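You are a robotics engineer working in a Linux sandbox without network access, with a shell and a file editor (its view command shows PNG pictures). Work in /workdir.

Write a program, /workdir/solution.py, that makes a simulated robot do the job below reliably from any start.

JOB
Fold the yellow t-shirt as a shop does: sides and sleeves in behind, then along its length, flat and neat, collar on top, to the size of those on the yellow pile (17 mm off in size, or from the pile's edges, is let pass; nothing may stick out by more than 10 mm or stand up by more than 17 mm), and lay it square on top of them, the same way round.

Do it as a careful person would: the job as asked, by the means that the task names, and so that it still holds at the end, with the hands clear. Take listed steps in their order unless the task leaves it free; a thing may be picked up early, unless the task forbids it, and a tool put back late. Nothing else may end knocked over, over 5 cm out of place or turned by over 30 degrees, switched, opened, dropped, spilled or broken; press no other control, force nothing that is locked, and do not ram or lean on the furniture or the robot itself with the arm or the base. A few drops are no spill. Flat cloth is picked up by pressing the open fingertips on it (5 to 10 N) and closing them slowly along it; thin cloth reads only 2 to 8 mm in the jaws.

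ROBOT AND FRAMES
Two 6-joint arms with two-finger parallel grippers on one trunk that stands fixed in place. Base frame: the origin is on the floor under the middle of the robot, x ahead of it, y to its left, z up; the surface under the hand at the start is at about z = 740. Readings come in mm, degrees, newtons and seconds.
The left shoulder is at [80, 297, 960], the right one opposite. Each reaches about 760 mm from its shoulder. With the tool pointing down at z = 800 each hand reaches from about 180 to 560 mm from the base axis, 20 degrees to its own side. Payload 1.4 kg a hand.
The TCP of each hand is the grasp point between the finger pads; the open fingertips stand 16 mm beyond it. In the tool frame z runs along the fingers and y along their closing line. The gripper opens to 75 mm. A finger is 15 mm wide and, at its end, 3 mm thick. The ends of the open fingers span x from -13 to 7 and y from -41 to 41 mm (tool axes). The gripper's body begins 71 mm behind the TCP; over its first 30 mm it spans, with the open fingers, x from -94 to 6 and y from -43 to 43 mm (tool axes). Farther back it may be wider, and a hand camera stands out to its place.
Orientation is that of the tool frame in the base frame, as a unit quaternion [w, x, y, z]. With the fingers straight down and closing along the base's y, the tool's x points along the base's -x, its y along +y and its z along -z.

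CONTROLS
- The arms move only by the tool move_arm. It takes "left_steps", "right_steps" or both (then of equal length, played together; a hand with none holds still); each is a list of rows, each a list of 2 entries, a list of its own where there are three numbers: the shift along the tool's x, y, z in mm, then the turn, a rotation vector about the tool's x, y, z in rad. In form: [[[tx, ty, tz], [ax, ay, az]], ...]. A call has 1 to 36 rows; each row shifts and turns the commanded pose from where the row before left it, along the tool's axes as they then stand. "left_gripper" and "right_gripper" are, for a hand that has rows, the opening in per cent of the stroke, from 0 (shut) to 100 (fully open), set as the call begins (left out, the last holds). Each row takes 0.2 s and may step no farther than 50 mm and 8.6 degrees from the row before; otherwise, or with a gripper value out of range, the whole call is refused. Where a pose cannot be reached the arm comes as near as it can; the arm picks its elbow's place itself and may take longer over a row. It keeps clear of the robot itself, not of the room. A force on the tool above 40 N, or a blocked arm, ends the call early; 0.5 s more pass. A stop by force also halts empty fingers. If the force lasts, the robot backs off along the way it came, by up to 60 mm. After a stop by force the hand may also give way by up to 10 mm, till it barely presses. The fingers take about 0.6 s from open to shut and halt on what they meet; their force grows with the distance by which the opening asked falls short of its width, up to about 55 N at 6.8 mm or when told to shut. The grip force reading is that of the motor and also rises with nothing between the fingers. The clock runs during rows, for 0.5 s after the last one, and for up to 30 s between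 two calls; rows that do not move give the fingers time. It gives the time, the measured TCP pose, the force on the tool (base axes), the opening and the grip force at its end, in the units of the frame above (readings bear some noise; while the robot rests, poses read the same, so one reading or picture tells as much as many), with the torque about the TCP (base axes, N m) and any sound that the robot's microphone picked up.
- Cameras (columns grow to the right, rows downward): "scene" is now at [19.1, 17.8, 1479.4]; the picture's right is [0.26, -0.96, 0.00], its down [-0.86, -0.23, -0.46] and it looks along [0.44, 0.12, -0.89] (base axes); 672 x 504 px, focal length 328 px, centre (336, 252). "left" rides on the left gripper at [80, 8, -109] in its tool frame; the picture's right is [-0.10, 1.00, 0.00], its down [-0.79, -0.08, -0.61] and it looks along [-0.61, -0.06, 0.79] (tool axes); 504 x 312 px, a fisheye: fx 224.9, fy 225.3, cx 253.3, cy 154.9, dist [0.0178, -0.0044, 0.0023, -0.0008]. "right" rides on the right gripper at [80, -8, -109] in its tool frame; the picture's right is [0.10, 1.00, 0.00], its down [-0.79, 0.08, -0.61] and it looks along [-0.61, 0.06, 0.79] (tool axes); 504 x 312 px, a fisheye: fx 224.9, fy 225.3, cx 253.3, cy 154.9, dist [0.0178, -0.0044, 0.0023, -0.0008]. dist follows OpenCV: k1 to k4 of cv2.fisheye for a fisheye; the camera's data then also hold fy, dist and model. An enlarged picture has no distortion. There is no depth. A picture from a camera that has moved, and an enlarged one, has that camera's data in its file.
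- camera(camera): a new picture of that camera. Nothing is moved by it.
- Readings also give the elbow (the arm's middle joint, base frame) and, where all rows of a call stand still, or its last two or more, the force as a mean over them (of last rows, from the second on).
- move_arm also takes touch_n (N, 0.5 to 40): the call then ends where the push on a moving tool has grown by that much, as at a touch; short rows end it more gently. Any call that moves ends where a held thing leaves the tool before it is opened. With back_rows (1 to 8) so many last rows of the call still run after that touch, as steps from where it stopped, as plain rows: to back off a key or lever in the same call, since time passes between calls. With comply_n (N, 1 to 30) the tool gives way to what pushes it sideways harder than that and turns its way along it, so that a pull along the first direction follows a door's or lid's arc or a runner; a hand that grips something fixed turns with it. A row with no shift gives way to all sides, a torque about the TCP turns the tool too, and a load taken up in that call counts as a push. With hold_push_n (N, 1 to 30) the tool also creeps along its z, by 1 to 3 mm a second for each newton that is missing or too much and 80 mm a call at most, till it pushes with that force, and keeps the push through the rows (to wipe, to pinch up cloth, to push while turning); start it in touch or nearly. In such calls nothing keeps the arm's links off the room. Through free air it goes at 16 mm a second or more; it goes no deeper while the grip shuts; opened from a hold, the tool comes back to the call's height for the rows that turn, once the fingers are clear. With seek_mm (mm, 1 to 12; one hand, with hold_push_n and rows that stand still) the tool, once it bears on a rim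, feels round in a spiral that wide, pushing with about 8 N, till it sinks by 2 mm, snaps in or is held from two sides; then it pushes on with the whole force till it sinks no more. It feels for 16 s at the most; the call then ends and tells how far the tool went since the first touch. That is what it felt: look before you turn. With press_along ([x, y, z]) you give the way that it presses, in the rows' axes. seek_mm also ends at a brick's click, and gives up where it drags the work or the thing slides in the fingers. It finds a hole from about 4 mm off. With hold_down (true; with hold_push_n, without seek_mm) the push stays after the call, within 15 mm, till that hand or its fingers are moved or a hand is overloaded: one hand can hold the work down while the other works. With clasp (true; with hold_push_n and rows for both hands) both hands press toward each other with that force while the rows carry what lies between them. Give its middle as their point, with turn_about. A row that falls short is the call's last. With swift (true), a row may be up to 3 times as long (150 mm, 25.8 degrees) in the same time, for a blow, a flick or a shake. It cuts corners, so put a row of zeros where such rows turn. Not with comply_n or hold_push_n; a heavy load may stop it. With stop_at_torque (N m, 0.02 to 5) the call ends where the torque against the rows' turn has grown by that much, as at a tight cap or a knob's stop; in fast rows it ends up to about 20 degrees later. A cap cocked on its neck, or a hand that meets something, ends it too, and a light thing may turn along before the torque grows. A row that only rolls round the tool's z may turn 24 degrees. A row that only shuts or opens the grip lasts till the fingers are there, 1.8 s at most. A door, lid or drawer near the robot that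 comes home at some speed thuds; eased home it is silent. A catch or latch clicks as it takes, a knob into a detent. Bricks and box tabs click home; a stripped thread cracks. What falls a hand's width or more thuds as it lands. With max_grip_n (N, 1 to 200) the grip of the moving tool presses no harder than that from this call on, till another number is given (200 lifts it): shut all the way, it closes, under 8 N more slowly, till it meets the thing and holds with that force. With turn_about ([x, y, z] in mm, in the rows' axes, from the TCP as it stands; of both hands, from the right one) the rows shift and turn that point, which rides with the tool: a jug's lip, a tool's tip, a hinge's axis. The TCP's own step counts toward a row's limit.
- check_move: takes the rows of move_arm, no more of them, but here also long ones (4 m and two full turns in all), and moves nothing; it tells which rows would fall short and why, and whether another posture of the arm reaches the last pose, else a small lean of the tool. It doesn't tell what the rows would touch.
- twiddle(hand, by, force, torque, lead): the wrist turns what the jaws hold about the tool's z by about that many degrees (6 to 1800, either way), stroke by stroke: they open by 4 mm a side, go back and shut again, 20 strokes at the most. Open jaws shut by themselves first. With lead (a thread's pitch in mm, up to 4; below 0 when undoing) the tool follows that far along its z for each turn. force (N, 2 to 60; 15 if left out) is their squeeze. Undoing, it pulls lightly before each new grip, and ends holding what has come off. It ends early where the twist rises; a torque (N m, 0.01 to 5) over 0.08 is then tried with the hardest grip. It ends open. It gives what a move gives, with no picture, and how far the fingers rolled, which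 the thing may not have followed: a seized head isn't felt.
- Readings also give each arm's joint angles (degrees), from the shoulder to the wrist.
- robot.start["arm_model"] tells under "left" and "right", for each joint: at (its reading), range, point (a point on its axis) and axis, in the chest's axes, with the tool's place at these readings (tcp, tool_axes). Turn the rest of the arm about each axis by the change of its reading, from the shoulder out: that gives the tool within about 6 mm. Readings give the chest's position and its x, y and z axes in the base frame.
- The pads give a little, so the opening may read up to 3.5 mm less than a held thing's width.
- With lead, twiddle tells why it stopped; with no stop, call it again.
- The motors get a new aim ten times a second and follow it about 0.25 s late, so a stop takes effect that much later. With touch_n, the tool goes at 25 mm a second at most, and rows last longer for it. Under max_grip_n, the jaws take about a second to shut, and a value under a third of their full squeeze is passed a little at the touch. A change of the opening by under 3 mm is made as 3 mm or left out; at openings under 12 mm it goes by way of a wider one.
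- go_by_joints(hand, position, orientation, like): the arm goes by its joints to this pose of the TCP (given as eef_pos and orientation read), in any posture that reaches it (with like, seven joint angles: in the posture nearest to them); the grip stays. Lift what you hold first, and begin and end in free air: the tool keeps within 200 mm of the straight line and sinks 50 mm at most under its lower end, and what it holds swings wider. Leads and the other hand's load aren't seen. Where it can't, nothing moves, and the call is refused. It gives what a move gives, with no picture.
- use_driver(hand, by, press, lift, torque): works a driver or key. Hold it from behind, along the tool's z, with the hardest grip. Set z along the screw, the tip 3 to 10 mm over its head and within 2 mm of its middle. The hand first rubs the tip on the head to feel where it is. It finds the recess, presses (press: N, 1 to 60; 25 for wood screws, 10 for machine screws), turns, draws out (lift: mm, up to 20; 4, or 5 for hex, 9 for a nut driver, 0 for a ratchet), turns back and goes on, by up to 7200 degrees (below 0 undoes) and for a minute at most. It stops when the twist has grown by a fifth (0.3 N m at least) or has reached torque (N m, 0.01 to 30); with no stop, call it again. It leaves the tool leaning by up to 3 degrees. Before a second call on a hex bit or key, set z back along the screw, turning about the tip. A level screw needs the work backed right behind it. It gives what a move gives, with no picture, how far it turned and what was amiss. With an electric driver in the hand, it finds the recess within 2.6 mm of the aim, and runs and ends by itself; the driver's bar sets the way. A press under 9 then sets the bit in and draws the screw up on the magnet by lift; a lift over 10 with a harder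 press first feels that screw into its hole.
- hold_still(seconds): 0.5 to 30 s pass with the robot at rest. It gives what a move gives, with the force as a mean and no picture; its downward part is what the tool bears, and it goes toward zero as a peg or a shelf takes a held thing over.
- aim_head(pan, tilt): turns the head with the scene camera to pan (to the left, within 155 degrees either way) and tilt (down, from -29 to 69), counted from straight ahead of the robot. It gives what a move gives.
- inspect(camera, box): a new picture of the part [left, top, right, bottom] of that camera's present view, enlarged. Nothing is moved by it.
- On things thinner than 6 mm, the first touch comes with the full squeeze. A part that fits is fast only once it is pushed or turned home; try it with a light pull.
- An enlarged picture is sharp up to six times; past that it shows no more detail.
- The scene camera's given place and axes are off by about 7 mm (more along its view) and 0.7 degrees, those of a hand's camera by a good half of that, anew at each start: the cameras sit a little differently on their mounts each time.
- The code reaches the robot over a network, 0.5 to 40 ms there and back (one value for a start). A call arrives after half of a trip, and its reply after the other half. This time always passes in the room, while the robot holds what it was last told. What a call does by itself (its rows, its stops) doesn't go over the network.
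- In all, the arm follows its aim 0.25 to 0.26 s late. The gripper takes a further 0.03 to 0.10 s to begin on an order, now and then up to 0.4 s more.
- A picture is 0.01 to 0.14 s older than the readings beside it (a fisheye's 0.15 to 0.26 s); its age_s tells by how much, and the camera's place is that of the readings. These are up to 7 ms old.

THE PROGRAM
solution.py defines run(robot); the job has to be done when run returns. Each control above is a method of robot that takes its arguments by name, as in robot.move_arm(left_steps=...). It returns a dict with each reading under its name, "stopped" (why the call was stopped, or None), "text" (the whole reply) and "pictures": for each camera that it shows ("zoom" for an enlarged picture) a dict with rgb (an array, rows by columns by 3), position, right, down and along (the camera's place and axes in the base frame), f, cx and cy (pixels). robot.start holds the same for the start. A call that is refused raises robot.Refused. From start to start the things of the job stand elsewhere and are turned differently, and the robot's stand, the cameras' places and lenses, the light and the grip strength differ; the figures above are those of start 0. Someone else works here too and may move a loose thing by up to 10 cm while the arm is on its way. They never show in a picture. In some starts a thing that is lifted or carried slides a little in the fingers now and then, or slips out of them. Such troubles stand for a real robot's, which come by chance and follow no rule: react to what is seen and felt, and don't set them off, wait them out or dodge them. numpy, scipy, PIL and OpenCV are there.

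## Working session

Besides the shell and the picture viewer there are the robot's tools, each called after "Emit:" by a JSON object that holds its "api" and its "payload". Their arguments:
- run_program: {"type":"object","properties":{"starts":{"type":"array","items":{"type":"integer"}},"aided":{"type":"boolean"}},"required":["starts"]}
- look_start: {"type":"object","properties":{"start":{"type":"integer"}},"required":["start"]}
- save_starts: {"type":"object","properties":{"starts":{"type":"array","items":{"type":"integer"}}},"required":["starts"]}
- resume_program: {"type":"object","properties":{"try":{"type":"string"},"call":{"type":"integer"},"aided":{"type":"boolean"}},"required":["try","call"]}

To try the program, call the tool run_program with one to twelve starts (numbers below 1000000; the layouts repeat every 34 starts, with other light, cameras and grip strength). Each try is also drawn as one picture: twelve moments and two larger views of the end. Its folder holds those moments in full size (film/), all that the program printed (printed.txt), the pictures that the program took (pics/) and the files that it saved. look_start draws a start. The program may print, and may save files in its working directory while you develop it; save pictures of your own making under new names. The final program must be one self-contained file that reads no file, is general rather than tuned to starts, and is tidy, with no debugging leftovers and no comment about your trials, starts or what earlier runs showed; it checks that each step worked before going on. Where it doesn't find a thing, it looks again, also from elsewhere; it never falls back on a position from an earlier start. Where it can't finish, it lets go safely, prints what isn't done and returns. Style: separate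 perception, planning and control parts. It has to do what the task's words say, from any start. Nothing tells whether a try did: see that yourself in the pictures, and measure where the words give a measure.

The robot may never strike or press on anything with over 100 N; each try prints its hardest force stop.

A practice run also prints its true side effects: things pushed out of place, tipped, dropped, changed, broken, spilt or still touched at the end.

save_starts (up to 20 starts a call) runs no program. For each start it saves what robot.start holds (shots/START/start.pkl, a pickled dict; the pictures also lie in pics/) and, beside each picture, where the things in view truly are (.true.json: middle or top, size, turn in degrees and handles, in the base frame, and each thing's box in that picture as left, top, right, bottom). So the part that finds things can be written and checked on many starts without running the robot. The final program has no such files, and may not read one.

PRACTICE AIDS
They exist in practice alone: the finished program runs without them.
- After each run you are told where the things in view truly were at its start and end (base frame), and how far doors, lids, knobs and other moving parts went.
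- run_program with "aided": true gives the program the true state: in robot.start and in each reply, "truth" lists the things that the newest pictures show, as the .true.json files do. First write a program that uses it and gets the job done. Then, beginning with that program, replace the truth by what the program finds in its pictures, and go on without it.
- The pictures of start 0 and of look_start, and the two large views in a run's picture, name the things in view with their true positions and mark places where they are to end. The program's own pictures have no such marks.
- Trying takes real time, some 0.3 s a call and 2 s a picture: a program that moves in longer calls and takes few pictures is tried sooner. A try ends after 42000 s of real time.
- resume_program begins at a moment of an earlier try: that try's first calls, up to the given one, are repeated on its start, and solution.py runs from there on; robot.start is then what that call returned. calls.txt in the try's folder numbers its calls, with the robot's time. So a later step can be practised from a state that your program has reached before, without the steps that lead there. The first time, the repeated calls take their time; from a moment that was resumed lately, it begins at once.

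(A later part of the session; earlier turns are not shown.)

```bash
cd /workdir/dev; sed -n 270,540p f3.py
```

```text
    ON_TABLE, ON_PILE = (TABLE_Z, 14, 14), (PILE_TOP_Z + 3, 6, 22)      # ground, tilt, scoop

    def __init__(self, packet, start, end, side, at, on_pile, lean=10):
        """One finger comes down on the cloth; the other, beside it and lower, slides under it as the jaws close."""
        self.start, self.end, self.side = start, end, side
        self.ground, tilt, scoop = self.ON_PILE if on_pile else self.ON_TABLE
        half, rise = (self.OPENING / 2 + np.array([0, 3])) * direction(tilt)
        tip = np.r_[start.at(at, packet.side_at(side, at) - side * (half - self.OUTSIDE)), self.ground + rise]
        self.pinches = {"right": Pinch(Goal(tip, start.angle, lean, -side * tilt, floor=self.ground + 36), self.OPENING,
                                       scoop=np.r_[-side * scoop * start.v, 0.7 * (2 - rise)], least=4.3,
                                       deeper=np.r_[2 * side * start.v, 0] * on_pile, wider=4 * on_pile, thick=True,
                                       clear=np.r_[30 * side * start.v, 0])}
        self.away = [{"right": np.r_[side * out * end.v, up]} for out, up in ((10, 25), (48, 80))]

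    def _holding(self, hold, xy, z, angle, tilt):
        """The hand's goal while the held edge runs at this angle."""
        heading = hold.stance.heading + angle - self.start.angle
        return {"right": Goal(np.r_[xy, z], heading, hold.stance.lean, -self.side * tilt, floor=self.ground + 16, firm=1)}


def arc_frame(start, end, share):
    """The frame that far along the one steady curve which leads from start to end."""
    turn, chord = wrap(end.angle - start.angle), end.origin - start.origin
    length = share * np.linalg.norm(chord) * np.sinc(share * turn / 360) / np.sinc(turn / 360)
    return Frame(start.origin + length * direction(bearing(chord) + turn * (share - 1) / 2), start.angle + share * turn)


class Slide(EdgePull):
    """Pulls the folded shirt along one steady curve, low over the table or the pile."""

    def __init__(self, packet, start, end, side, at, on_pile, lean=10):
        super().__init__(packet, start, end, side, at, on_pile, lean)
        self.lift, self.tilt, self.step, self.give = (10, 10, 10, (8, 0.1)) if on_pile else (21, 18, 24, (0, 0))

    def route(self, hold):
        """The hand goes farther than the shirt has to: the held edge gives by some mm and by a share of the way."""
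        grip, z = self.start.local(hold.xy), hold.stance.tip[2] + self.lift
        length = max(np.linalg.norm(self.end.put(grip) - hold.xy), 3)
        last = 1 + self.give[0] / length + self.give[1]
        count = int(last * length / self.step) + 1
        frames = [arc_frame(self.start, self.end, share) for share in np.linspace(0, last, count + 1)]
        heights = [z] * count + [min(z, hold.stance.tip[2] + 13)]
        return [self._holding(hold, frame.put(grip), height, frame.angle, self.tilt) for frame, height in zip(frames, heights)]


def overreach(reach, easy):
    """The cost of reaching beyond what is easy: the hand then has to lean more and more."""
    return (np.maximum(reach - easy, 0) / 65) ** 4


class Steering:
    """Finds the hand's path onto the pile along which the tail, following like a trailer, comes to its place too."""

    GRIP, TAIL = (50, -70), (200, 68)      # the corner by which the folded shirt is towed, and the one across from it
    SAG, SPAN = (-17, 9), 213.0            # how far from the grip the hanging cloth is in effect held; its length
    ASIDE = (-8, -8)                       # how far beside the shirt's place the tow aims
    HEIGHTS = (14, 26, 40, 58, 280, 330, 410), (58, 76, 96, 100, 100, 76, 24)      # by the distance left
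    SHARES = np.linspace(0, 1, 25)
    BOWS = np.array([(a, b) for a in np.arange(-150, 151, 15.0) for b in np.arange(-180, 91, 10.0)])

    def __init__(self, place, base, grip=GRIP):
        self.end, self.base, grip = place.moved(self.ASIDE), base, np.add(grip, self.SAG)
        self.goal, self.tail_goal, self.diagonal = self.end.put(grip), self.end.put(self.TAIL), bearing(self.TAIL - grip)

    def left(self, hand):
        return np.linalg.norm(hand - self.goal, axis=-1)

    def trail(self, paths, tail, drift=1):
        """Where the tail is at each point of the hand's paths. The lifted corner makes it drift to one side."""
        tails, left = [np.broadcast_to(tail, paths[:, 0].shape)], self.left(paths[:, 1:])
        rise = np.interp(left, *self.HEIGHTS) - np.interp(left, (15, 190), (52, -18))
        reaches = np.sqrt(self.SPAN ** 2 - rise ** 2)
        steps = np.linalg.norm(np.diff(paths, axis=1), axis=2)
        turns = drift * np.interp(left, (170, 210), (-2.5, -12)) * steps / reaches
        for hand, reach, turn in zip(paths.swapaxes(0, 1)[1:], reaches.T, turns.T):
            way = tails[-1] - hand
            tails.append(hand + (np.minimum(reach, np.linalg.norm(way, axis=1)) * direction(bearing(way) + turn)).T)
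        return np.stack(tails, 1)

    def steer(self, hand, tail):
        """The best of many bowed paths, and its cost. A pull too far off the diagonal would crease the shirt."""
        s, chord = self.SHARES[:, None], self.goal - hand
        bows = self.BOWS * min(np.linalg.norm(chord) / 250, 1) ** 0.5
        offsets = 3 * s * (1 - s) * (bows[:, None, :1] * (1 - s) + bows[:, None, 1:] * s)
        paths = hand + s * chord + offsets * direction(bearing(chord) - 90)
        tails, steps = self.trail(paths, tail), np.diff(paths, axis=1)
        slip = wrap(bearing(steps) - bearing(paths - tails)[:, :-1])
        allowed = np.interp(self.left(paths[:, 1:]), (10, 50), (5, 30))
        strain = ((slip + 8) / 22) ** 2 + ((slip - np.clip(slip, -32, allowed)) / 6) ** 2
        reach = np.linalg.norm(paths - self.base, axis=2).max(1)
        miss = (tails[:, -1] - self.tail_goal) @ direction(self.end.angle + self.diagonal + 90)
        costs = (miss / 3.5) ** 2 + (strain * np.linalg.norm(steps, axis=2)).sum(1) / 150 + overreach(reach, 560)
        probe(self, miss=miss[costs.argmin()], slip=slip[costs.argmin(), ::4], bows=bows[costs.argmin()], reach=reach[costs.argmin()])
        return paths[costs.argmin()], float(costs.min())

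    def cost(self, start):
        """How hard it is to tow the shirt from this frame."""
        return self.steer(start.put(self.GRIP), start.put(self.TAIL))[1]


class Tow(EdgePull):
    """Draws the folded shirt onto the pile by a corner, lifted high enough not to push the pile along."""

    LOOKS, LAST = (210, 165, 125, 90), (58, 40, 26, 14)      # distances left: for looks at the tail, and at the end
    PARALLAX = (5, 1.5)                                      # how far the print of the held shirt seems to lie off

    def __init__(self, packet, start, place, base, on_pile):
        self.place, self.steering, self.hold, self.angle = place, Steering(place, base), None, start.angle
        super().__init__(packet, start, self.steering.end, -1, Steering.GRIP[0], on_pile)

    @staticmethod
    def near_tail(u, v):
        return (np.abs(u - Steering.TAIL[0]) < 75) & (v > 10)

    def _goal(self, xy, height):
        return self._holding(self.hold, xy, TABLE_Z + height, self.angle, np.interp(height, (24, 58), (18, 24)))

    def begin(self, hold):
        """The route that lifts the corner, and the distances left at which the legs of the tow end."""
        self.hold, grip = hold, self.start.local(hold.xy)
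        self.steering = Steering(self.place, self.steering.base, grip)
        hand = self.start.put(grip + Steering.SAG)
        left = self.steering.left(hand)
        heights = hold.stance.tip[2] - TABLE_Z + 15, np.interp(left, *Steering.HEIGHTS)
        note(f"  tow grip {grip} left {left:.0f} turn {self.end.angle - self.start.angle:.0f} clamp {hold.stance.heading - self.start.angle:.0f} {hold.stance.lean:.0f}")
        onward = hand + 8 * direction(self.start.angle + self.steering.diagonal + 180)
        return ([self._goal(hand, heights[0]), self._goal(onward, max(heights))],
                [look for look in self.LOOKS if look < left - 30] + [self.LAST[-1]])

    def leg(self, hand, shirt, until):
        """The route till this distance is left, and the frame in which the tail is then expected."""
        steering, tail = self.steering, shirt.put(Steering.TAIL)
        path, cost = steering.steer(hand, tail)
        note(f"  leg to {until} hand {self.end.local(hand) - self.end.local(steering.goal)} tail {self.end.local(tail) - Steering.TAIL} dist {np.linalg.norm(tail - hand):.0f} cost {cost:.1f} {steering.probe}")
        left = np.minimum.accumulate(steering.left(path))
        tails = steering.trail(path[None], tail)[0]
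        swing = np.unwrap(bearing(steering.trail(path[None], tail, drift=0)[0] - path), period=360)
        swing -= swing[0]
        angles = self.angle + swing + steering.SHARES * wrap(self.end.angle - self.angle - swing[-1])
        first = max(until, self.LAST[0])
        marks = np.r_[np.linspace(left[0], first, int(max(left[0] - first, 0) / 24) + 2)[1:], self.LAST[1:]]
        route = []
        for mark in marks[(marks >= until) & (marks < max(left[0], until + 1))]:
            *points, self.angle = (np.interp(-mark, -left, values) for values in (*path.T, *tails.T, angles))
            hand, tail = np.reshape(points, (2, 2))
            route.append(self._goal(hand, np.interp(mark, *Steering.HEIGHTS)))
        angle = self.angle + wrap(bearing(tail - hand) - steering.diagonal - self.angle)
        return route, Frame.through(Steering.TAIL, tail, angle)

    def lying(self, hand):
        """The shirt's frame if it was let go with the hand here."""
        return Frame.through(Steering.GRIP, hand, self.angle)

    def finish(self, hand, printed):
        """The last pull along the diagonal, by what the print (if it was seen) shows to be missing."""
        way = -direction(self.steering.diagonal)
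        off = offset(printed, self.end)[0] - self.PARALLAX if printed else -self.LAST[-1] * way
        length = np.clip(-(off * way) @ (2, 1) / (way ** 2 @ (2, 1)), 0, 35)
        note(f"  finish off {off} pull {length:.0f}")
        return [self._goal(hand + length * rotated(way, self.end.angle), Steering.HEIGHTS[1][0])]


def gap_between(a, b):
    """The room between two folded shirts, below zero where they overlap."""
    rim = a.put(along_outline(PACKET.outline, 10))
    beyond = np.abs(b.local(rim) - FOLDED_MIDDLE) - (FOLDED_LENGTH / 2, FOLDED_WIDTH / 2)
    return np.where(beyond.max(1) < 0, beyond.max(1), np.linalg.norm(np.maximum(beyond, 0), axis=1)).min()


def pull_point(start, end, v=-55.0):
    """Where along the line v the folded shirt has to be pulled to follow the steady curve from start to end."""
    turn, chord = wrap(end.angle - start.angle), end.put(FOLDED_MIDDLE) - start.put(FOLDED_MIDDLE)
    ahead, aside = direction(bearing(chord) - start.angle - turn / 2)
    lever = GYRATION ** 2 * np.radians(turn) / (np.linalg.norm(chord) + 1e-6)
    return FOLDED_MIDDLE[0] + lever * aside + (v + lever * ahead) * ahead / min(aside, -0.05)


def tow_starts(start, place, steering):
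    """Frames close beside the pile that the folded shirt can be slid to, and then be towed from."""
    for turn in range(-10, 46, 5):
        for way in range(30, 101, 7):
            for distance in range(200, 400, 10):
                grip = steering.goal + distance * direction(steering.end.angle + way)
                frame = Frame.through(Steering.GRIP, grip, steering.end.angle + turn)
                passing = (gap_between(arc_frame(start, frame, share), place) > 14 for share in (0.7, 0.8, 0.9))
                if gap_between(frame, place) > 22 and all(passing):
                    yield frame
                    break


def plan_approach(packet, place, base, eagerness):
    """The tow to this place on the pile, or the slide that has to come before it. Eagerness counts for the tow.

    Where the arm can't reach far enough for a tow that ends square, it ends askew: so that one more pull, at the
    folded end, swings the shirt into its place.
    """
    options, start = [], packet.frame
    for skew, bother in SKEWS.items():
        if options and min(cost for cost, _ in options) < bother - eagerness:
            break
        aim = place.moved((0, 0), skew, SWING_PIVOT)
        steering = Steering(aim, base)
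        options.append((bother + steering.cost(start) - eagerness, Tow(packet, start, aim, base, False)))
        probe(options[-1][1], skew=skew, cost=options[-1][0])
        for frame in tow_starts(start, place, steering):
            wanted = pull_point(start, frame)
            at = np.clip(wanted, 45, 160)
            reaches = np.linalg.norm(frame.put([(at, -55), Steering.GRIP]) - base, axis=1)
            near_robot = max(230 - frame.put(PACKET.outline)[:, 0].min(), 0)
            cost = overreach(reaches, (580, 515)).sum() + near_robot / 10 + min(abs(wanted - at) / 25, 4)
            slide = Slide(packet, start, frame, -1, at, False, np.interp(reaches[0], (600, 660), (10, 22)))
            options.append((bother + steering.cost(frame) + cost, slide))
            probe(slide, skew=skew, at=at, wanted=wanted, reaches=reaches, cost=options[-1][0], **steering.probe)
    return min(options, key=lambda option: option[0])[1]


def misfit(shift, turn):
    """How far the folded shirt's ends and sides lie from the pile's, if it is off by this shift and turn."""
    return np.abs(shift) + 0.38 * np.multiply.outer(np.abs(np.radians(turn)), (FOLDED_WIDTH, FOLDED_LENGTH))


def offset(frame, place):
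    """The shift of the folded shirt's middle from its place, and its turn."""
    return place.local(frame.put(FOLDED_MIDDLE)) - FOLDED_MIDDLE, wrap(frame.angle - place.angle)


def possible_pulls():
    """Pulls on the pile: at which side and where, how they shift and turn the shirt, and the risk that they crease it."""
    lengths = np.r_[2:31:2, 34:101:4]
    side, at, slant, length = np.reshape(np.meshgrid((1, -1), range(50, 171, 10), np.linspace(0, 1, 5), lengths), (4, -1))
    lever = np.c_[at - FOLDED_MIDDLE[0], 60 * side]
    way = 90 * side + slant * wrap(bearing(lever) - 90 * side)
    turn = length * np.degrees((lever * direction(way - 90).T).sum(1)) / GYRATION ** 2
    risk = length * (0.03 + np.interp(at, (120, 170), (0, 1)) * np.where(side > 0, 0.02, 0.12))
    return side, at, (length * direction(way + turn / 2)).T, turn, risk


def plan_nudge(packet, start, place, base):
    """The slide on the pile that best squares the shirt up, alone or with a second one; or else a tow."""
    (shift, turn), (sides, ats, shifts, turns, risks) = offset(start, place), possible_pulls()
    left_over = Frame(shift, turn).put(shifts), turn + turns
    costs = np.linalg.norm(misfit(*left_over), 4, axis=1) + risks

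    def outlook(i):
        then = np.linalg.norm(misfit(left_over[0][i] + shifts, left_over[1][i] + turns), 4, axis=1) + risks
        return min(costs[i], 4.5 + 0.3 * costs[i] + 0.7 * (then.min() + risks[i]))

    if costs.min() < 40:
        i = min(np.argsort(costs)[:300], key=outlook)
        return Slide(packet, start, start.moved(shifts[i], turns[i], FOLDED_MIDDLE), int(sides[i]), ats[i], True)
    on_pile = (np.abs(offset(start.moved((-62, -94)), place)[0]) < (115, 95)).all()
    return Tow(packet, start, place, base, on_pile)


def place_on(pile, packet):
    """The frame in which the folded shirt lies square on the pile."""
    return Frame.through((np.clip(packet.length, 220, 240) / 2, 0), pile.put(PILE_MIDDLE), pile.angle)


def plan_overlook(pile, chain):
    """The goal from which the right hand's camera sees all of the pile between the open fingers."""
    goal = Goal(np.r_[pile.at(65, -18), PILE_TOP_Z + 185], pile.angle, -10, slack=0.3)
    lean = chain.goal(chain.solve(goal)[0], goal).lean
    return goal.but(np.r_[-np.clip(3 * (lean - goal.lean), 0, 70) * pile.u, 0])
```

```bash
cd /workdir/dev; sed -n 1,340p f1.py
```

```text
"""Folds the yellow t-shirt as a shop does and lays it square on the pile.

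The shirt is turned, laid on its face with one side folded in, folded on the other side and along its length, and then
drawn onto the pile and squared up. Lengths are in mm and angles in degrees; joint angles and rotation vectors are in
radians. The parts of this file: geometry, perception, planning (arms, cloth), control, and the job itself.
"""
import contextlib
import copy
from dataclasses import astuple, dataclass, replace

import cv2
import numpy as np
from scipy import ndimage
from scipy.optimize import least_squares
from scipy.spatial import cKDTree
from scipy.spatial.transform import Rotation as Rot


class Setback(Exception):
    """A step has gone wrong; another look and another try may mend it."""


# ---------------------------------------------------------------- geometry

def wrap(degrees):
    return (degrees + 180) % 360 - 180


def direction(degrees):
    return np.array([np.cos(np.radians(degrees)), np.sin(np.radians(degrees))])


def bearing(way):
    return np.degrees(np.arctan2(way[..., 1], way[..., 0]))


def rotated(point, degrees):
    return point[0] * direction(degrees) + point[1] * direction(degrees + 90)


def rectangle(u0, u1, half_width):
    return np.array([(u0, half_width), (u0, -half_width), (u1, -half_width), (u1, half_width)], float)


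def mirrored(half):
    """The whole outline from its left half, which ends on the middle line."""
    return np.vstack([half, np.array(half[-2::-1]) * (1, -1)])


def along_outline(outline, spacing):
    return np.vstack([np.linspace(a, b, max(1, int(np.linalg.norm(b - a) / spacing)), endpoint=False)
                      for a, b in zip(outline, np.roll(outline, -1, 0))])


def signed_area(ring):
    return (ring[:, 0] * np.roll(ring[:, 1], -1) - ring[:, 1] * np.roll(ring[:, 0], -1)).sum() / 2


def outward_normals(ring, reach):
    tangent = np.roll(ring, -reach, 0) - np.roll(ring, reach, 0)
    tangent /= np.linalg.norm(tangent, axis=1, keepdims=True) + 1e-9
    return np.sign(signed_area(ring)) * tangent[:, ::-1] * (1, -1)


def line_fit(x, y):
    """Slope and offset of a line through the points, little swayed by bumps."""
    fit = np.polyfit(x, y, 1)
    for _ in range(5):
        fit = np.polyfit(x, y, 1, w=1 / np.hypot(1, (y - np.polyval(fit, x)) / 3))
    return fit


class Frame:
    """A shirt's place on the table: u runs toward the collar from the middle of the other end, v to the left."""

    def __init__(self, origin, angle):
        self.origin, self.angle = np.array(origin, float), float(angle)
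        self.u, self.v = direction(angle), direction(angle + 90)

    @classmethod
    def through(cls, point, xy, angle):
        """The frame at this angle whose point (u, v) lies at xy."""
        return cls(xy - rotated(point, angle), angle)

    def at(self, u, v):
        return self.origin + np.multiply.outer(u, self.u) + np.multiply.outer(v, self.v)

    def put(self, points):
        return self.at(*np.moveaxis(np.asarray(points, float), -1, 0))

    def local(self, xy):
        return (np.asarray(xy) - self.origin) @ np.array([self.u, self.v]).T

    def moved(self, shift, turn=0.0, about=(0, 0)):
        """The frame with its point `about` shifted along u and v, and turned about that point."""
        return Frame.through(about, self.put(np.add(about, shift)), self.angle + turn)


TABLE_Z = 740.0
PLATE = np.array([[-120.0, -415.0, 820.0], [163.0, 415.0, 882.0]])      # the box that carries the arms

OPEN_MIDDLE = (216.0, 0.0)
OPEN_OUTLINE = mirrored([(0, 164.5), (259, 165), (261, 169), (251, 195), (252, 204), (330, 256), (339, 255), (363, 216),
                         (388, 170), (406, 127), (430, 65), (442, 53), (433, 42), (428, 22), (427, 0)])
FIRST_FOLD = np.array([(0.0, 96.0), (418.0, 99.0)])        # its line, on the shirt lying face down
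FLAPPED_OUTLINE = np.vstack([FIRST_FOLD, OPEN_OUTLINE[OPEN_OUTLINE[:, 1] < 80]])

FOLDED_LENGTH, FOLDED_WIDTH = 229.0, 189.0
FOLDED_MIDDLE = (112.0, 0.0)
PILE_OUTLINE = mirrored([(1, 50), (9, 85), (25, 91), (200, 91), (204, 88), (213, 62), (221, 50), (214, 38), (210, 0)])
PILE_MIDDLE = (113.0, 2.0)
PILE_TOP_Z, PILE_RIM_Z = 782.0, 768.0       # where cloth comes to lie on the pile, and where its outline is widest
PRINT_HEIGHT = 22.0                         # of the folded shirt's print over what the shirt lies on


# ---------------------------------------------------------------- perception

class Camera:
    """A picture with its lens and its pose in the base frame."""

    def __init__(self, picture):
        self.rgb = picture["rgb"]
        self.position = np.array(picture["position"], float)
        axes = np.array([picture["right"], picture["down"], picture["along"]], float).T
        self.axes = Rot.from_matrix(axes).as_matrix()
        self.focal = np.array([picture["f"], picture.get("fy", picture["f"])], float)
        self.centre = np.array([picture["cx"], picture["cy"]], float) - 0.5
        self.dist = np.array(picture["dist"]) if picture.get("model") == "fisheye" else None

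    def moved(self, change, pivot):
        """The camera shifted by change[:3] and turned by the rotation vector change[3:] about the pivot."""
        other, turn = copy.copy(self), Rot.from_rotvec(change[3:]).as_matrix()
        other.position = pivot + turn @ (self.position - pivot) + change[:3]
        other.axes = turn @ self.axes
        return other

    def _bend(self, angle):
        return 1 + sum(k * angle ** (2 * i + 2) for i, k in enumerate(self.dist))

    def project(self, points):
        local = (np.asarray(points, float) - self.position) @ self.axes
        if self.dist is None:
            return self.centre + self.focal * local[..., :2] / local[..., 2:]
        radius = np.linalg.norm(local[..., :2], axis=-1, keepdims=True) + 1e-9
        angle = np.arctan2(radius, local[..., 2:])
        return self.centre + self.focal * local[..., :2] / radius * angle * self._bend(angle)

    def pixels(self, xy, z):
        return self.project(np.concatenate([xy, np.full_like(xy[..., :1], z)], -1)).astype(np.float32)

    def local_rays(self, pixels):
        flat = (np.asarray(pixels, float) - self.centre) / self.focal
        if self.dist is None:
            rays = np.concatenate([flat, np.ones_like(flat[..., :1])], -1)
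            return rays / np.linalg.norm(rays, axis=-1, keepdims=True)
        angle = radius = np.linalg.norm(flat, axis=-1, keepdims=True) + 1e-9
        for _ in range(5):
            angle = radius / self._bend(angle)
        return np.concatenate([flat / radius * np.sin(angle), np.cos(angle)], -1)

    def hit(self, local_rays, z):
        """Where rays meet the level plane at height z."""
        rays = local_rays @ self.axes.T
        return self.position[:2] + rays[:, :2] * ((z - self.position[2]) / np.minimum(rays[:, 2], -0.02))[:, None]

    def seen_at(self, xy, z, plane):
        """Where points at height z appear in a view from above that is drawn for the height of the plane."""
        foot, height = self.position[:2], self.position[2]
        return foot + (xy - foot) * (height - plane) / (height - z)


class Grid:
    """The cells of a view from above: rows run against x, columns against y."""

    X, Y, CELL = (960, 60), (700, -760), 1.5

    def __init__(self):
        x, y = np.arange(*self.X, -self.CELL), np.arange(*self.Y, -self.CELL)
        self.xy = np.stack(np.meshgrid(x, y, indexing="ij"), -1)

    def index(self, xy):
        """(column, row) of base-frame points."""
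        return (self.xy[0, 0] - xy)[..., ::-1] / self.CELL

    def point(self, index):
        return self.xy[0, 0] - self.CELL * np.asarray(index, float)[..., ::-1]

    def fill(self, polygon):
        mask = np.zeros(self.xy.shape[:2], np.uint8)
        cv2.fillPoly(mask, [np.round(self.index(polygon) * 16).astype(np.int32)], 1, shift=4)
        return mask > 0

    def sample(self, image, xy):
        at = self.index(xy)
        return ndimage.map_coordinates(image, [at[..., 1], at[..., 0]], order=1, mode="nearest")

    def area(self, mask):
        return mask.sum() * self.CELL ** 2

    def contour(self, mask):
        contours, _ = cv2.findContours(mask.astype(np.uint8), cv2.RETR_EXTERNAL, cv2.CHAIN_APPROX_NONE)
        return self.point(max(contours, key=len)[:, 0])

    def distance(self, mask):
        """The signed distance to the edge of the mask, below zero inside."""
        mask = mask.astype(np.uint8)
        outside = cv2.distanceTransform(1 - mask, cv2.DIST_L2, cv2.DIST_MASK_PRECISE)
        inside = cv2.distanceTransform(mask, cv2.DIST_L2, cv2.DIST_MASK_PRECISE)
        return cv2.GaussianBlur((outside - inside + mask - 0.5) * self.CELL, (0, 0), 1.0)


GRID = Grid()


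def linear_light(rgb, blur):
    """The logarithm of each colour's light with the tone curve undone, so that sun and shade differ by a constant."""
    level = cv2.GaussianBlur(rgb.astype(np.float32), (0, 0), blur)
    return np.log((level + 6) / (268 - level))


def yellowness(rgb):
    light = linear_light(rgb, 0.8)
    return light[..., 1] - light[..., 2]


def brightness(rgb, blur=0.8):
    return cv2.GaussianBlur(rgb.max(2).astype(np.float32), (0, 0), blur)


def cloth_level(values):
    """The yellowness half way between the table's and the cloth's."""
    level = 0.8
    for _ in range(3):
        if min((values > level).sum(), (values < level).sum()) < 50:
            break
        level = (np.median(values[values > level]) + np.median(values[values < level])) / 2
    return float(np.clip(level, 0.55, 1.15))


def ink(rgb):
    """1 on the shirt's print, which is darker and less red than the cloth round it; 0 on cloth, table and robot."""
    light = linear_light(rgb, 1.0)
    red, yellow = light[..., 0] - light[..., 1], light[..., 1] - light[..., 2]
    cloth = (yellow > 0.8) & (light[..., 0] > -1.15)
    if not cloth.any():
        return np.zeros_like(red)
    pale = np.clip((np.median(red[cloth]) - red - 0.15) / 0.3, 0, 1)
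    coloured = np.clip((yellow - 0.2 * np.median(yellow[cloth])) / 0.1, 0, 1)
    return pale * coloured * (light[..., 1] < np.percentile(light[..., 1][cloth], 80))


def edge_rays(camera):
    """Rays (camera axes) down to the places where cloth meets table, leaving out the dark robot."""
    yellow, bright = yellowness(camera.rgb), brightness(camera.rgb)
    level = cloth_level(yellow[bright > 70])
    cloth = yellow > level
    if not (cloth & (bright > 70)).any():
        return np.zeros((0, 3))
    usable = ~ndimage.binary_dilation(bright < 0.5 * np.percentile(bright[cloth & (bright > 70)], 25), iterations=4)
    pixels = []
    for axis, (a, b) in enumerate(((np.s_[:, :-1], np.s_[:, 1:]), (np.s_[:-1], np.s_[1:]))):
        rows, columns = np.nonzero((cloth[a] != cloth[b]) & usable[a])
        found = np.c_[columns, rows].astype(float)
        first, second = yellow[a][rows, columns], yellow[b][rows, columns]
        found[:, axis] += (level - first) / (second - first)
        pixels.append(found)
    rays = camera.local_rays(np.vstack(pixels))
    return rays[rays @ camera.axes[2] < -0.15]


def register(camera, field, z, prior, pivot):
    """Move the camera till the cloth edges that it sees lie on those of the distance field.

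    Gives the move, its covariance, and which edge points then agree.
    """
    rays = edge_rays(camera)
    rays = rays[np.abs(GRID.sample(field, camera.hit(rays, z))) < 80]
    rays = rays[::max(1, len(rays) // 500)]
    change, belief = np.zeros(6), np.linalg.inv(prior)
    if len(rays) < 30:
        return change, prior, np.zeros(1, bool)

    def gaps(move):
        return GRID.sample(field, camera.moved(move, pivot).hit(rays, z))

    for width in (40, 30, 20, 14, 10, 7, 5, 4, 3, 2.5, 2, 2, 2):
        gap = gaps(change)
        slope = np.array([(gaps(change + step) - gap) / step.sum() for step in np.diag([0.3] * 3 + [0.001] * 3)]).T
        noise = np.maximum(np.linalg.norm(slope[:, 3:], axis=1) / camera.focal[0], 1.0)
        weight = 1 / (1 + (gap / noise / width) ** 2) ** 2 / (2 * noise * width) ** 2
        normal = slope.T @ (weight[:, None] * slope) + belief
        change = change - np.linalg.solve(normal, slope.T @ (weight * gap) + belief @ change)
    return change, np.linalg.inv(normal), np.abs(gap) < 2.5 * noise


def steadied(camera, earlier, pile):
    """A hand's camera, moved till the table round the pile lies as in an earlier picture from about the same place."""
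    pixels = np.stack(np.meshgrid(np.arange(12, 492, 3), np.arange(12, 300, 3)), -1).reshape(-1, 2)
    rays = earlier.local_rays(pixels)
    rim = earlier.pixels(along_outline(pile.put(rectangle(-70, 300, 165)), 20), PILE_TOP_Z)
    off_pile = np.array([cv2.pointPolygonTest(rim, (float(x), float(y)), False) < 0 for x, y in pixels])
    off_fingers = (np.abs(pixels[:, 0] - 260) > 170) | (pixels[:, 1] < 105)
    usable = off_pile & off_fingers & (rays[:, 2] > np.cos(np.radians(58))) & (rays @ earlier.axes[2] < -0.3)
    if usable.sum() < 300:
        return camera
    columns, rows = pixels[usable].T
    points = np.c_[earlier.hit(rays[usable], TABLE_Z), np.full(usable.sum(), TABLE_Z)]
    move, freedom = np.zeros(6), np.r_[6, 6, 6, [0.04] * 3]
    for blur in 10, 4, 1.5:
        then, now = (brightness(rgb, blur) - brightness(rgb, 3 * blur) for rgb in (earlier.rgb, camera.rgb))
        wanted = then[rows, columns]

        def gaps(x):
            at = camera.moved(x * freedom, camera.position).project(points)
            seen = ndimage.map_coordinates(now, at.T[::-1], order=1, mode="nearest")
            return np.r_[3 * (seen - wanted) / (wanted.std() + 1e-3), x]

        move = least_squares(gaps, move, loss="soft_l1", max_nfev=20).x
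    note(f"  steadied {(move * freedom)[:3]} {np.degrees((move * freedom)[3:])} n {usable.sum()}")
    return camera.moved(move * freedom, camera.position) if np.abs(move).max() < 5 else camera


def fingertip_pixel(camera, expected):
    """The point of the dark finger near the expected pixel, or None where it doesn't stand out."""
    left, top = np.round(expected).astype(int) - 24
    window = brightness(camera.rgb, 0.7)[top:top + 60, left:left + 49]
    finger, ground = np.percentile(window[-15:], 10), np.percentile(window[:8], 10)
    labels, _ = ndimage.label(window < (finger + ground) / 2)
    if ground < 1.7 * finger + 10 or not labels[-1].any():
        return None
    rows, columns = np.nonzero(labels == np.bincount(labels[-1])[1:].argmax() + 1)
    point = rows <= rows.min() + 2
    if rows.min() < 3 or point.sum() > 24:
        return None
    return np.array([columns[point].mean() + left, rows.min() + top])


class View:
    """A picture (of the polygon) redrawn from above, as if all that it shows lay at height z."""
```

```bash
cd /workdir/dev; sed -n 340,690p f1.py
```

```text
    def __init__(self, camera, z, polygon=None):
        self.camera, self.z, self.polygon, self.pixels = camera, z, polygon, camera.pixels(GRID.xy, z)
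        self.seen = self.render(np.ones(camera.rgb.shape[:2], np.float32)) > 0.999
        yellow = self.render(yellowness(camera.rgb))
        colour = cv2.GaussianBlur(self.render(camera.rgb.astype(np.float32)), (0, 0), 2)
        lit = colour.max(2) > 45
        cloth = (yellow > cloth_level(yellow[lit])) & lit & (colour[..., 1] > 0.56 * colour[..., 0])
        self.cloth = ndimage.binary_fill_holes(ndimage.binary_opening(cloth, iterations=2))

    def render(self, image):
        return cv2.remap(image, self.pixels, None, cv2.INTER_LINEAR)

    def patch(self, polygon, where=True):
        """The patch of cloth that covers most of the polygon; empty if there is none."""
        labels, _ = ndimage.label(self.cloth & where)
        counts = np.bincount(labels[GRID.fill(polygon)], minlength=2)[1:]
        return (labels == counts.argmax() + 1) & (counts.max() > 500)

    def shows_all_of(self, mask):
        return self.seen[ndimage.binary_dilation(mask, iterations=3)].all()


def match_outline(evidence, outline, angles):
    """The frame in which the outline holds most of the evidence and has least of it around."""
    step, size, middle = 4, 60, (outline[:, 0].max() / 2, 0)
    coarse = cv2.resize(evidence.astype(np.float32), None, fx=1 / step, fy=1 / step, interpolation=cv2.INTER_AREA)
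    coarse = cv2.copyMakeBorder(coarse, size, size, size, size, cv2.BORDER_CONSTANT, value=-0.5)
    matches = []
    for angle in angles:
        shape = Frame((0, 0), angle).put(outline - middle)
        body = np.zeros((2 * size + 1, 2 * size + 1), np.uint8)
        cv2.fillPoly(body, [np.round(size - shape[:, ::-1] / (GRID.CELL * step)).astype(np.int32)], 1)
        rim = cv2.dilate(body, np.ones((7, 7), np.uint8)) - body
        _, score, _, place = cv2.minMaxLoc(cv2.matchTemplate(coarse, body - rim.astype(np.float32), cv2.TM_CCORR))
        matches.append((score, angle, place))
    _, angle, place = max(matches)
    return Frame.through(middle, GRID.point((np.array(place) + 0.5) * step), angle)


def find_pile(view, shirt):
    """The frame of the pile's top shirt, or None. What lies in the polygon `shirt` is left out."""
    camera = view.camera
    plate = rectangle(*PLATE[:, 0], PLATE[1, 1])
    unknown = ndimage.binary_dilation(GRID.fill(camera.seen_at(shirt, TABLE_Z, view.z)), iterations=5)
    unknown |= GRID.fill(camera.seen_at(plate, PLATE[1, 2], view.z))
    rough = match_outline(np.where(unknown, -0.1, view.cloth - 0.5), PILE_OUTLINE, range(-90, 90, 4))
    field, points = GRID.distance(view.cloth & ~unknown), along_outline(PILE_OUTLINE, 4)
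    rim = rough.put(points)
    facing = ((camera.position[:2] - rim) * outward_normals(rim, 3)).sum(1) > 0
    clear = GRID.sample(GRID.distance(unknown), rim) > 20
    if clear.mean() < 0.4:
        return None

    def gaps(x):
        """Sides that face the camera stand out from the table at their foot, and less exactly."""
        edge = Frame(x[:2], x[2]).put(points)
        edge[facing] = camera.seen_at(edge[facing], TABLE_Z + 4, view.z)
        return (GRID.sample(field, edge) * np.where(facing, 0.3, 1.0))[clear]

    x = np.r_[rough.origin, rough.angle]
    for width in (12, 3):
        x = least_squares(gaps, x, loss="cauchy", f_scale=width, x_scale=[1, 1, 0.4]).x
    return Frame(x[:2], x[2]) if (np.abs(gaps(x)) < 6).mean() > 0.75 else None


class Shirt:
    """The shirt as it was seen at one stage of the folding."""

    def __init__(self, stage, view, mask):
        self.stage, self.view, self.mask, self.field = stage, view, mask, GRID.distance(mask)

    def _cells(self, frame, u, v):
        return GRID.sample(self.mask.astype(np.float32), frame.at(*np.meshgrid(u, v, indexing="ij"))) > 0.5

    def side_edge(self, frame, side, u_range):
        """u and v along the cloth's left (side 1) or right (side -1) edge."""
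        u, v = np.arange(*u_range, dtype=float), np.arange(-300.0, 300.0)
        cells = self._cells(frame, u, v)
        return u[cells.any(1)], side * np.where(cells[cells.any(1)], side * v, -np.inf).max(1)

    def end_edge(self, frame, end, v_range):
        """v and u along the cloth's collar end (end 1) or other end (end -1)."""
        u, v = np.arange(-60.0, 520.0), np.arange(*v_range, dtype=float)
        cells = self._cells(frame, u, v).T
        return v[cells.any(1)], end * np.where(cells[cells.any(1)], end * u, -np.inf).max(1)


class SpreadShirt(Shirt):
    """A shirt lying wide. Its outline is bent smoothly onto the cloth's edge, to tell where each point has got to."""

    KNOTS = np.array([(u, v) for u in (0, 110, 220, 330, 440) for v in (-260, -130, 0, 130, 260)], float)
    FREEDOM = np.r_[40, 25, 25, [9] * len(KNOTS)]

    def __init__(self, stage, view, mask, guess):
        super().__init__(stage, view, mask)
        self.guess, self.weights = guess, np.zeros((len(self.FREEDOM), 2))
        points, edge = along_outline(stage.outline, 5), guess.local(GRID.contour(mask))
        edge, edge_normals, basis = edge[::3], outward_normals(edge, 4)[::3], self._basis(points)
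        for width in (30, 30, 20, 20, 14, 10, 10, 7, 7, 5, 5, 4, 4):
            bent = points + basis @ self.weights
            normals = outward_normals(bent, 1)
            ours, theirs = np.c_[bent, width * normals], np.c_[edge, width * edge_normals]
            i = np.r_[np.arange(len(bent)), cKDTree(ours).query(theirs)[1]]
            j = np.r_[cKDTree(theirs).query(ours)[1], np.arange(len(edge))]
            gaps = np.linalg.norm(edge[j] - bent[i], axis=1)
            trust = 1 / (1 + (gaps / width) ** 2) / width
            ways = np.vstack([normals[i], 0.15 * normals[i, ::-1] * (1, -1)]) * np.tile(trust, 2)[:, None]
            rows = (np.tile(basis[i], (2, 1))[:, :, None] * ways[:, None]).reshape(len(ways), -1)
            wanted = (np.tile(edge[j] - points[i], (2, 1)) * ways).sum(1)
            self.weights = np.linalg.solve(rows.T @ rows + 4 * np.eye(rows.shape[1]), rows.T @ wanted).reshape(-1, 2)
        self.fits = (gaps < 8).mean() > 0.72 and np.abs(self.weights[1:]).max() < 3.5
        hem, collar = self.at((0, 0)), self.at((430, 0))
        self.frame = Frame(hem, guess.angle + wrap(bearing(collar - hem) - guess.angle))
        note(f"{stage.name}: shift {guess.local(hem)} {self.frame.angle - guess.angle:.1f} share {(gaps < 8).mean():.2f} strain {np.abs(self.weights[1:]).max():.1f} at {self.frame.put(OPEN_MIDDLE)} {self.frame.angle:.1f}")
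        keep(stage.name, view, self.frame, [self.at(along_outline(stage.outline, 10))])

    def _basis(self, points):
        bumps = np.exp(-((points[..., None, :] - self.KNOTS) ** 2).sum(-1) / (2 * 110 ** 2))
        return np.concatenate([np.ones_like(points[..., :1]), (points - (220, 0)) / 200, bumps], -1) * self.FREEDOM

    def at(self, points):
        points = np.asarray(points, float)
        return self.guess.put(points + self._basis(points) @ self.weights)


class FoldedShirt(Shirt):
    """A shirt with both sides folded in: its frame runs along them."""

    def __init__(self, stage, view, mask, guess):
        super().__init__(stage, view, mask)
        length = stage.outline[:, 0].max()
        frame = Frame.through((length / 2, 0), GRID.xy[mask].mean(0), guess.angle)
        for _ in range(3):
            slope, offset = np.mean([line_fit(*self.side_edge(frame, side, (20, length - 45))) for side in (1, -1)], 0)
            frame = frame.moved((0, offset), np.degrees(np.arctan(slope)))
            frame = frame.moved((np.median(self.end_edge(frame, -1, (-70, 70))[1]), 0))
        self.frame = Frame(frame.origin, wrap(frame.angle))
        self.sides = {side: self.side_edge(frame, side, (10, length - 35)) for side in (1, -1)}
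        self.collar_end = self.end_edge(frame, 1, (-85, 85))
        self.length = np.percentile(self.collar_end[1], 95)
        self.width = np.median(self.sides[1][1]) - np.median(self.sides[-1][1])
        self.fits = abs(self.length - length) < 50 and abs(self.width - FOLDED_WIDTH) < 40
        ring = frame.local(GRID.contour(mask))
        self.rim = np.c_[ring, outward_normals(ring, 5)][::2]
        note(f"{stage.name}: at {frame.origin} {frame.angle:.1f} shift {guess.local(frame.origin)} {frame.angle - guess.angle:.1f} left {self.sides[1][1][::int(length / 10)]} right {self.sides[-1][1][::int(length / 10)]} end {self.length:.0f} width {self.width:.0f} {self.collar_end[1][::17]}")
        keep(stage.name, view, frame, [frame.put(stage.outline)], z=view.z, u=(-40, length + 30), v=(-150, 150))

    def side_at(self, side, u):
        return float(np.interp(u, *self.sides[side]))


class Packet(FoldedShirt):
    """The fully folded shirt. Where its edges don't stand out, it is followed by its print."""

    PRINT_U, PRINT_V = (6, 170), (-57, 58)

    def __init__(self, stage, view, mask, guess):
        super().__init__(stage, view, mask, guess)
        # A thick thing seen at a slant looks larger than it is; two heights together leave its true outline.
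        self.field = GRID.distance(mask & View(view.camera, view.z - 4).cloth & View(view.camera, view.z + 4).cloth)
        self.template = self._print(view.camera, ink(view.camera.rgb), self.frame, TABLE_Z + PRINT_HEIGHT, 0)

    def _print(self, camera, image, frame, z, margin):
        u, v = (np.arange(a - margin, b + margin, GRID.CELL) for a, b in (self.PRINT_U, self.PRINT_V))
        pixels = camera.pixels(frame.at(*np.meshgrid(u, v, indexing="ij")), z)
        return cv2.GaussianBlur(cv2.remap(image, pixels, None, cv2.INTER_LINEAR), (0, 0), 1.2)

    def find_print(self, camera, guess, reach=45, turn=24):
        """The shirt's frame on the pile as its print tells it, or None."""
        image, found = ink(camera.rgb), []
        for angle in np.arange(-turn, turn + 1, 1.5):
            frame = guess.moved((0, 0), angle, FOLDED_MIDDLE)
            seen = self._print(camera, image, frame, PILE_TOP_Z + PRINT_HEIGHT, reach)
            scores = np.nan_to_num(cv2.matchTemplate(seen, self.template, cv2.TM_CCOEFF_NORMED))
            _, score, _, place = cv2.minMaxLoc(scores)
            found.append((score, frame.angle, *frame.put(np.array(place[::-1]) * GRID.CELL - reach + FOLDED_MIDDLE)))
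        found = np.array(found)
        _, angle, *middle = np.average(found, 0, np.exp((found[:, 0] - found[:, 0].max()) / 0.015))
        note(f"  print {guess.local(middle) - FOLDED_MIDDLE} {angle - guess.angle:.1f} score {found[:, 0].max():.2f}")
        return Frame.through(FOLDED_MIDDLE, middle, angle) if found[:, 0].max() > 0.45 else None

    def find_on_pile(self, camera, bare, guess):
        """The shirt's frame on the pile, seen from above, or None. `bare` is the distance field of the pile alone.

        The print gives a first idea, though creases falsify its angle. Unless the shirt hangs far over, the outlines
        of shirt and pile together then have to make the one that is seen.
        """
        printed = self.find_print(camera, guess)
        if printed is None or GRID.sample(bare, printed.put(PACKET.outline)).max() > 60:
            return printed
        rays = edge_rays(camera)
        heights = np.interp(printed.local(camera.hit(rays, PILE_TOP_Z + 12))[:, 0], (150, 215), (PRINT_HEIGHT - 2, 7))
        edge = printed.local(camera.hit(rays, PILE_TOP_Z + heights)) - FOLDED_MIDDLE
        to_pile = GRID.sample(bare, camera.hit(rays, PILE_RIM_Z))
        near = np.nonzero((np.minimum(to_pile, GRID.sample(self.field, self.frame.put(edge + FOLDED_MIDDLE))) < 25)
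                          & (to_pile > -8))[0]
        if len(near) < 100:
            return printed
        edge, to_pile = edge[near[::len(near) // 100]], to_pile[near[::len(near) // 100]]
        steps = np.arange(-20, 21, 2.0)
        moves = np.stack(np.meshgrid(steps, steps, steps), -1).reshape(-1, 3)
        (u, v), (cos, sin) = np.moveaxis(edge - moves[:, None, :2], -1, 0), direction(moves[:, 2:])
        points = np.stack([u * cos + v * sin, v * cos - u * sin], -1)
        gaps = np.minimum(GRID.sample(self.field, self.frame.put(points + FOLDED_MIDDLE)), to_pile)
        doubts = np.c_[moves / (6, 6, 10), wrap(moves[:, 2] + printed.angle - guess.angle) / 8]
        costs = 12 * np.log1p((gaps / 5) ** 2).mean(1) + (doubts ** 2).sum(1) / 2
        move = np.average(moves, 0, np.exp(costs.min() - costs))
        note(f"  union {move} cost {costs.min():.1f} overhang {np.percentile(to_pile, [50, 90, 98])}")
        return printed.moved(move[:2], move[2], FOLDED_MIDDLE)


@dataclass(eq=False)
class Stage:
    """A stage of the folding: the shirt's outline, the height at which it shows, and how it is measured."""
    name: str
    outline: np.ndarray
    z: float
    kind: type


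OPEN = Stage("open", OPEN_OUTLINE, TABLE_Z + 2, SpreadShirt)
FLAPPED = Stage("folded on one side", FLAPPED_OUTLINE, TABLE_Z + 2, SpreadShirt)
STRIP = Stage("folded on both sides", rectangle(0, 430, FOLDED_WIDTH / 2), TABLE_Z + 6, FoldedShirt)
PACKET = Stage("folded", rectangle(0, 225, FOLDED_WIDTH / 2), TABLE_Z + 14, Packet)


def follow_edges(view, mask, rim, guess, reach, turn):
    """The frame in which the rim (u, v, outward normal) lies on the cloth's edge, or None. The robot may hide some."""
    bright = view.render(brightness(view.camera.rgb, 1.0))
    dark = ndimage.binary_dilation(bright < 0.5 * np.percentile(bright[mask], 25), iterations=3) & ~mask
    field, dark, points, normals = GRID.distance(mask), dark.astype(np.float32), rim[:, :2], rim[:, 2:]

    def place(x):
        return guess.moved(x[:2], x[2], points.mean(0))

    def gaps(x):
        hidden = GRID.sample(dark, place(x).put(points + 5 * normals)) > 0.5
        return np.where(hidden, 4.0, GRID.sample(field, place(x).put(points)))

    def fit(x, width):
        return least_squares(gaps, x, loss="cauchy", f_scale=width, x_scale=[1, 1, 0.6], max_nfev=15)

    shifts = (-0.6 * reach, 0, 0.6 * reach)
    starts = sorted(((du, dv, angle) for du in shifts for dv in shifts for angle in (-turn / 2, turn / 2)),
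                    key=lambda x: np.minimum(np.abs(gaps(x)), 25).sum())
    x = fit(min((fit(x, 6) for x in starts[:3]), key=lambda result: result.cost).x, 2.5).x
    note(f"  edges {x} share {(np.abs(gaps(x)) < 3.5).mean():.2f}")
    sound = (np.abs(gaps(x)) < 3.5).mean() > 0.35 and np.hypot(*x[:2]) < 1.6 * reach and abs(x[2]) < 2 * turn
    return place(x) if sound else None


class Eyes:
    """Finds the shirt and the pile with the scene camera."""

    AIMS = ((-10, 60), (-24, 64), (4, 56), (-10, 60))      # of the head: pan and tilt

    def __init__(self, robot):
        self.robot, self.scene, self.pile, self.pile_view = robot, None, None, None
        self.alarmed = False

    def close_up(self, polygon, z):
        """An enlarged picture of the polygon."""
        pixels, size = self.scene.pixels(polygon, z), np.array(self.scene.rgb.shape[1::-1])
        half = min((np.ptp(pixels, axis=0) / size).max(), 1) * size / 2
        middle = np.clip((pixels.max(0) + pixels.min(0)) / 2, half, size - half)
        box = [int(x) for x in np.r_[middle - half, middle + half]]
        return Camera(self.robot.inspect(camera="scene", box=box)["pictures"]["zoom"])

    def _view(self, polygon, z):
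        return View(self.close_up(polygon, z), z, polygon)

    def _off_pile(self):
        return True if self.pile is None else ~GRID.fill(self.pile.put(rectangle(-14, 234, 106)))

    def glimpse(self, stage, guess):
        """The patch of cloth that lies where the shirt is guessed to be."""
        around = rectangle(-60, stage.outline[:, 0].max() + 60, 300 if stage.kind is SpreadShirt else 200)
        view = self._view(guess.put(around), stage.z)
        return Shirt(stage, view, view.patch(guess.put(stage.outline), self._off_pile()))

    def _measure(self, stage, guess):
        """The shirt near the guess, if it lies there as it should at this stage; else None."""
        seen = self.glimpse(stage, guess)
        fullness = GRID.area(seen.mask) / abs(signed_area(stage.outline))
        note(f"  area {fullness:.2f} whole {seen.view.shows_all_of(seen.mask)}")
        if not (0.72 < fullness < 1.25 and seen.view.shows_all_of(seen.mask)):
            return None
        shirt = stage.kind(stage, seen.view, seen.mask, guess)
        return shirt if shirt.fits else None

    def search(self, stages):
        """Look all over the table for the pile, and for the shirt at one of the (stage, angles)."""
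        for pan, tilt in self.AIMS:
            self.robot.aim_head(pan=pan, tilt=tilt)
            self.scene = Camera(self.robot.camera(camera="scene")["pictures"]["scene"])
            for stage, angles in stages:
                rough = match_outline((View(self.scene, stage.z).cloth & self._off_pile()) - 0.5, stage.outline, angles)
                pile = find_pile(View(self.scene, PILE_RIM_Z), rough.put(stage.outline))
                note(f"SEARCH {stage.name} aim {pan} rough {rough.origin} {rough.angle:.0f} pile {pile and (pile.put(PILE_MIDDLE), round(pile.angle, 1))}")
                self.pile = pile or self.pile
                shirt = self.pile and self._measure(stage, rough)
                if shirt:
                    return shirt
        raise Setback("the shirt can't be found lying flat" if self.pile else "the pile can't be found")

    def find(self, places):
        """The shirt at one of the (stage, frame), or wherever else it has got to."""
        for stage, frame in places:
            shirt = self._measure(stage, frame)
            if shirt:
                return shirt
        return self.search([(stage, frame.angle + np.arange(-40, 41, 4)) for stage, frame in places])

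    def measure_pile(self, packet):
        """Look closely at the pile. Gives False if it isn't where it was, after searching for it."""
        self.pile_view = self._view(self.pile.put(rectangle(-120, 350, 220)), PILE_RIM_Z)
        pile = find_pile(self.pile_view, packet.frame.put(rectangle(0, packet.length, packet.width / 2 + 5)))
        note(f"PILE {pile and (pile.put((108, 0)), round(pile.angle, 1))}")
        if pile is None:
            self.search([(PACKET, [packet.frame.angle])])
        self.pile = pile or self.pile
        return pile is not None

    def check_unmoved(self, view):
        """Make sure that no cloth has come to lie where the view showed none. Twice in a row, it is only the light."""
        bare = view.seen & GRID.fill(view.polygon) & (GRID.distance(view.cloth) > 8)
        new = ndimage.binary_opening(self._view(view.polygon, view.z).cloth & bare, iterations=2)
        note(f"  new cloth {GRID.area(new):.0f}")
        self.alarmed = GRID.area(new) > 1500 and not self.alarmed
        if self.alarmed:
            raise Setback("something on the table has been moved")

    def follow(self, shirt, part, guess, reach, turn):
        """The frame of a folded shirt that is being pulled, from a part of its rim that is on the table; or None."""
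        rim = shirt.rim[part(*shirt.rim[:, :2].T)]
        view = self._view(guess.put(rim[:, :2].mean(0) + rectangle(-160, 160, 160)), shirt.stage.z)
        mask = view.patch(guess.put(rim[:, :2].mean(0) + rectangle(-50, 50, 50)))
        found = follow_edges(view, mask, rim, guess, reach, turn) if mask.any() else None
        keep("follow", view, guess, [(found or guess).put(rim[i:i + 1, :2]) for i in range(0, len(rim), 2)], z=view.z, u=(-90, 330), v=(-190, 190))
        return found
```

```bash
cd /workdir/dev; cat tops.py; ls /workdir; ls /workdir/runs 2>/dev/null | tail -20
```

```text
import sys,glob,os,numpy as np,cv2
from viz import sheet
from PIL import Image
# tops.py RUN names(comma) width [starts]
runs=sorted(glob.glob(f'/workdir/runs/{sys.argv[1]}_start*'),key=lambda p:int(p.split('start')[-1].split('_')[0]))
if len(sys.argv)>4: runs=[r for r in runs if r.split('start')[-1] in sys.argv[4].split(',')]
names=sys.argv[2].split(','); w=int(sys.argv[3]); ims=[]
runs=[r for r in runs if any(os.path.exists(f'{r}/top_{n}.png') for n in names)]
for r in runs:
    for n in names:
        f=f'{r}/top_{n}.png'
        i=np.array(Image.open(f).convert('RGB')) if os.path.exists(f) else np.zeros((560,560,3),np.uint8)
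        i=cv2.resize(i,(w,int(w*i.shape[0]/i.shape[1])),interpolation=cv2.INTER_AREA); cv2.putText(i,r.split('start')[-1]+':'+n,(3,14),0,.5,(255,255,255),2); cv2.putText(i,r.split('start')[-1]+':'+n,(3,14),0,.5,(0,0,0),1); ims.append(i)
cols=max(1,1700//w//len(names))*len(names)
sheet(ims,'/tmp/a.png',cols)
__pycache__
dev
pics
runs
shots
solution.py
start0
036_start2468
036_start2472
036_start2478
036_start2480
036_start2506
036_start2512
036_start2540
036_start2546
037_start2553
037_start2557
037_start2562
037_start2568
037_start2570
037_start2580
037_start2588
037_start2593
037_start2598
037_start2608
037_start2610
037_start2616
```

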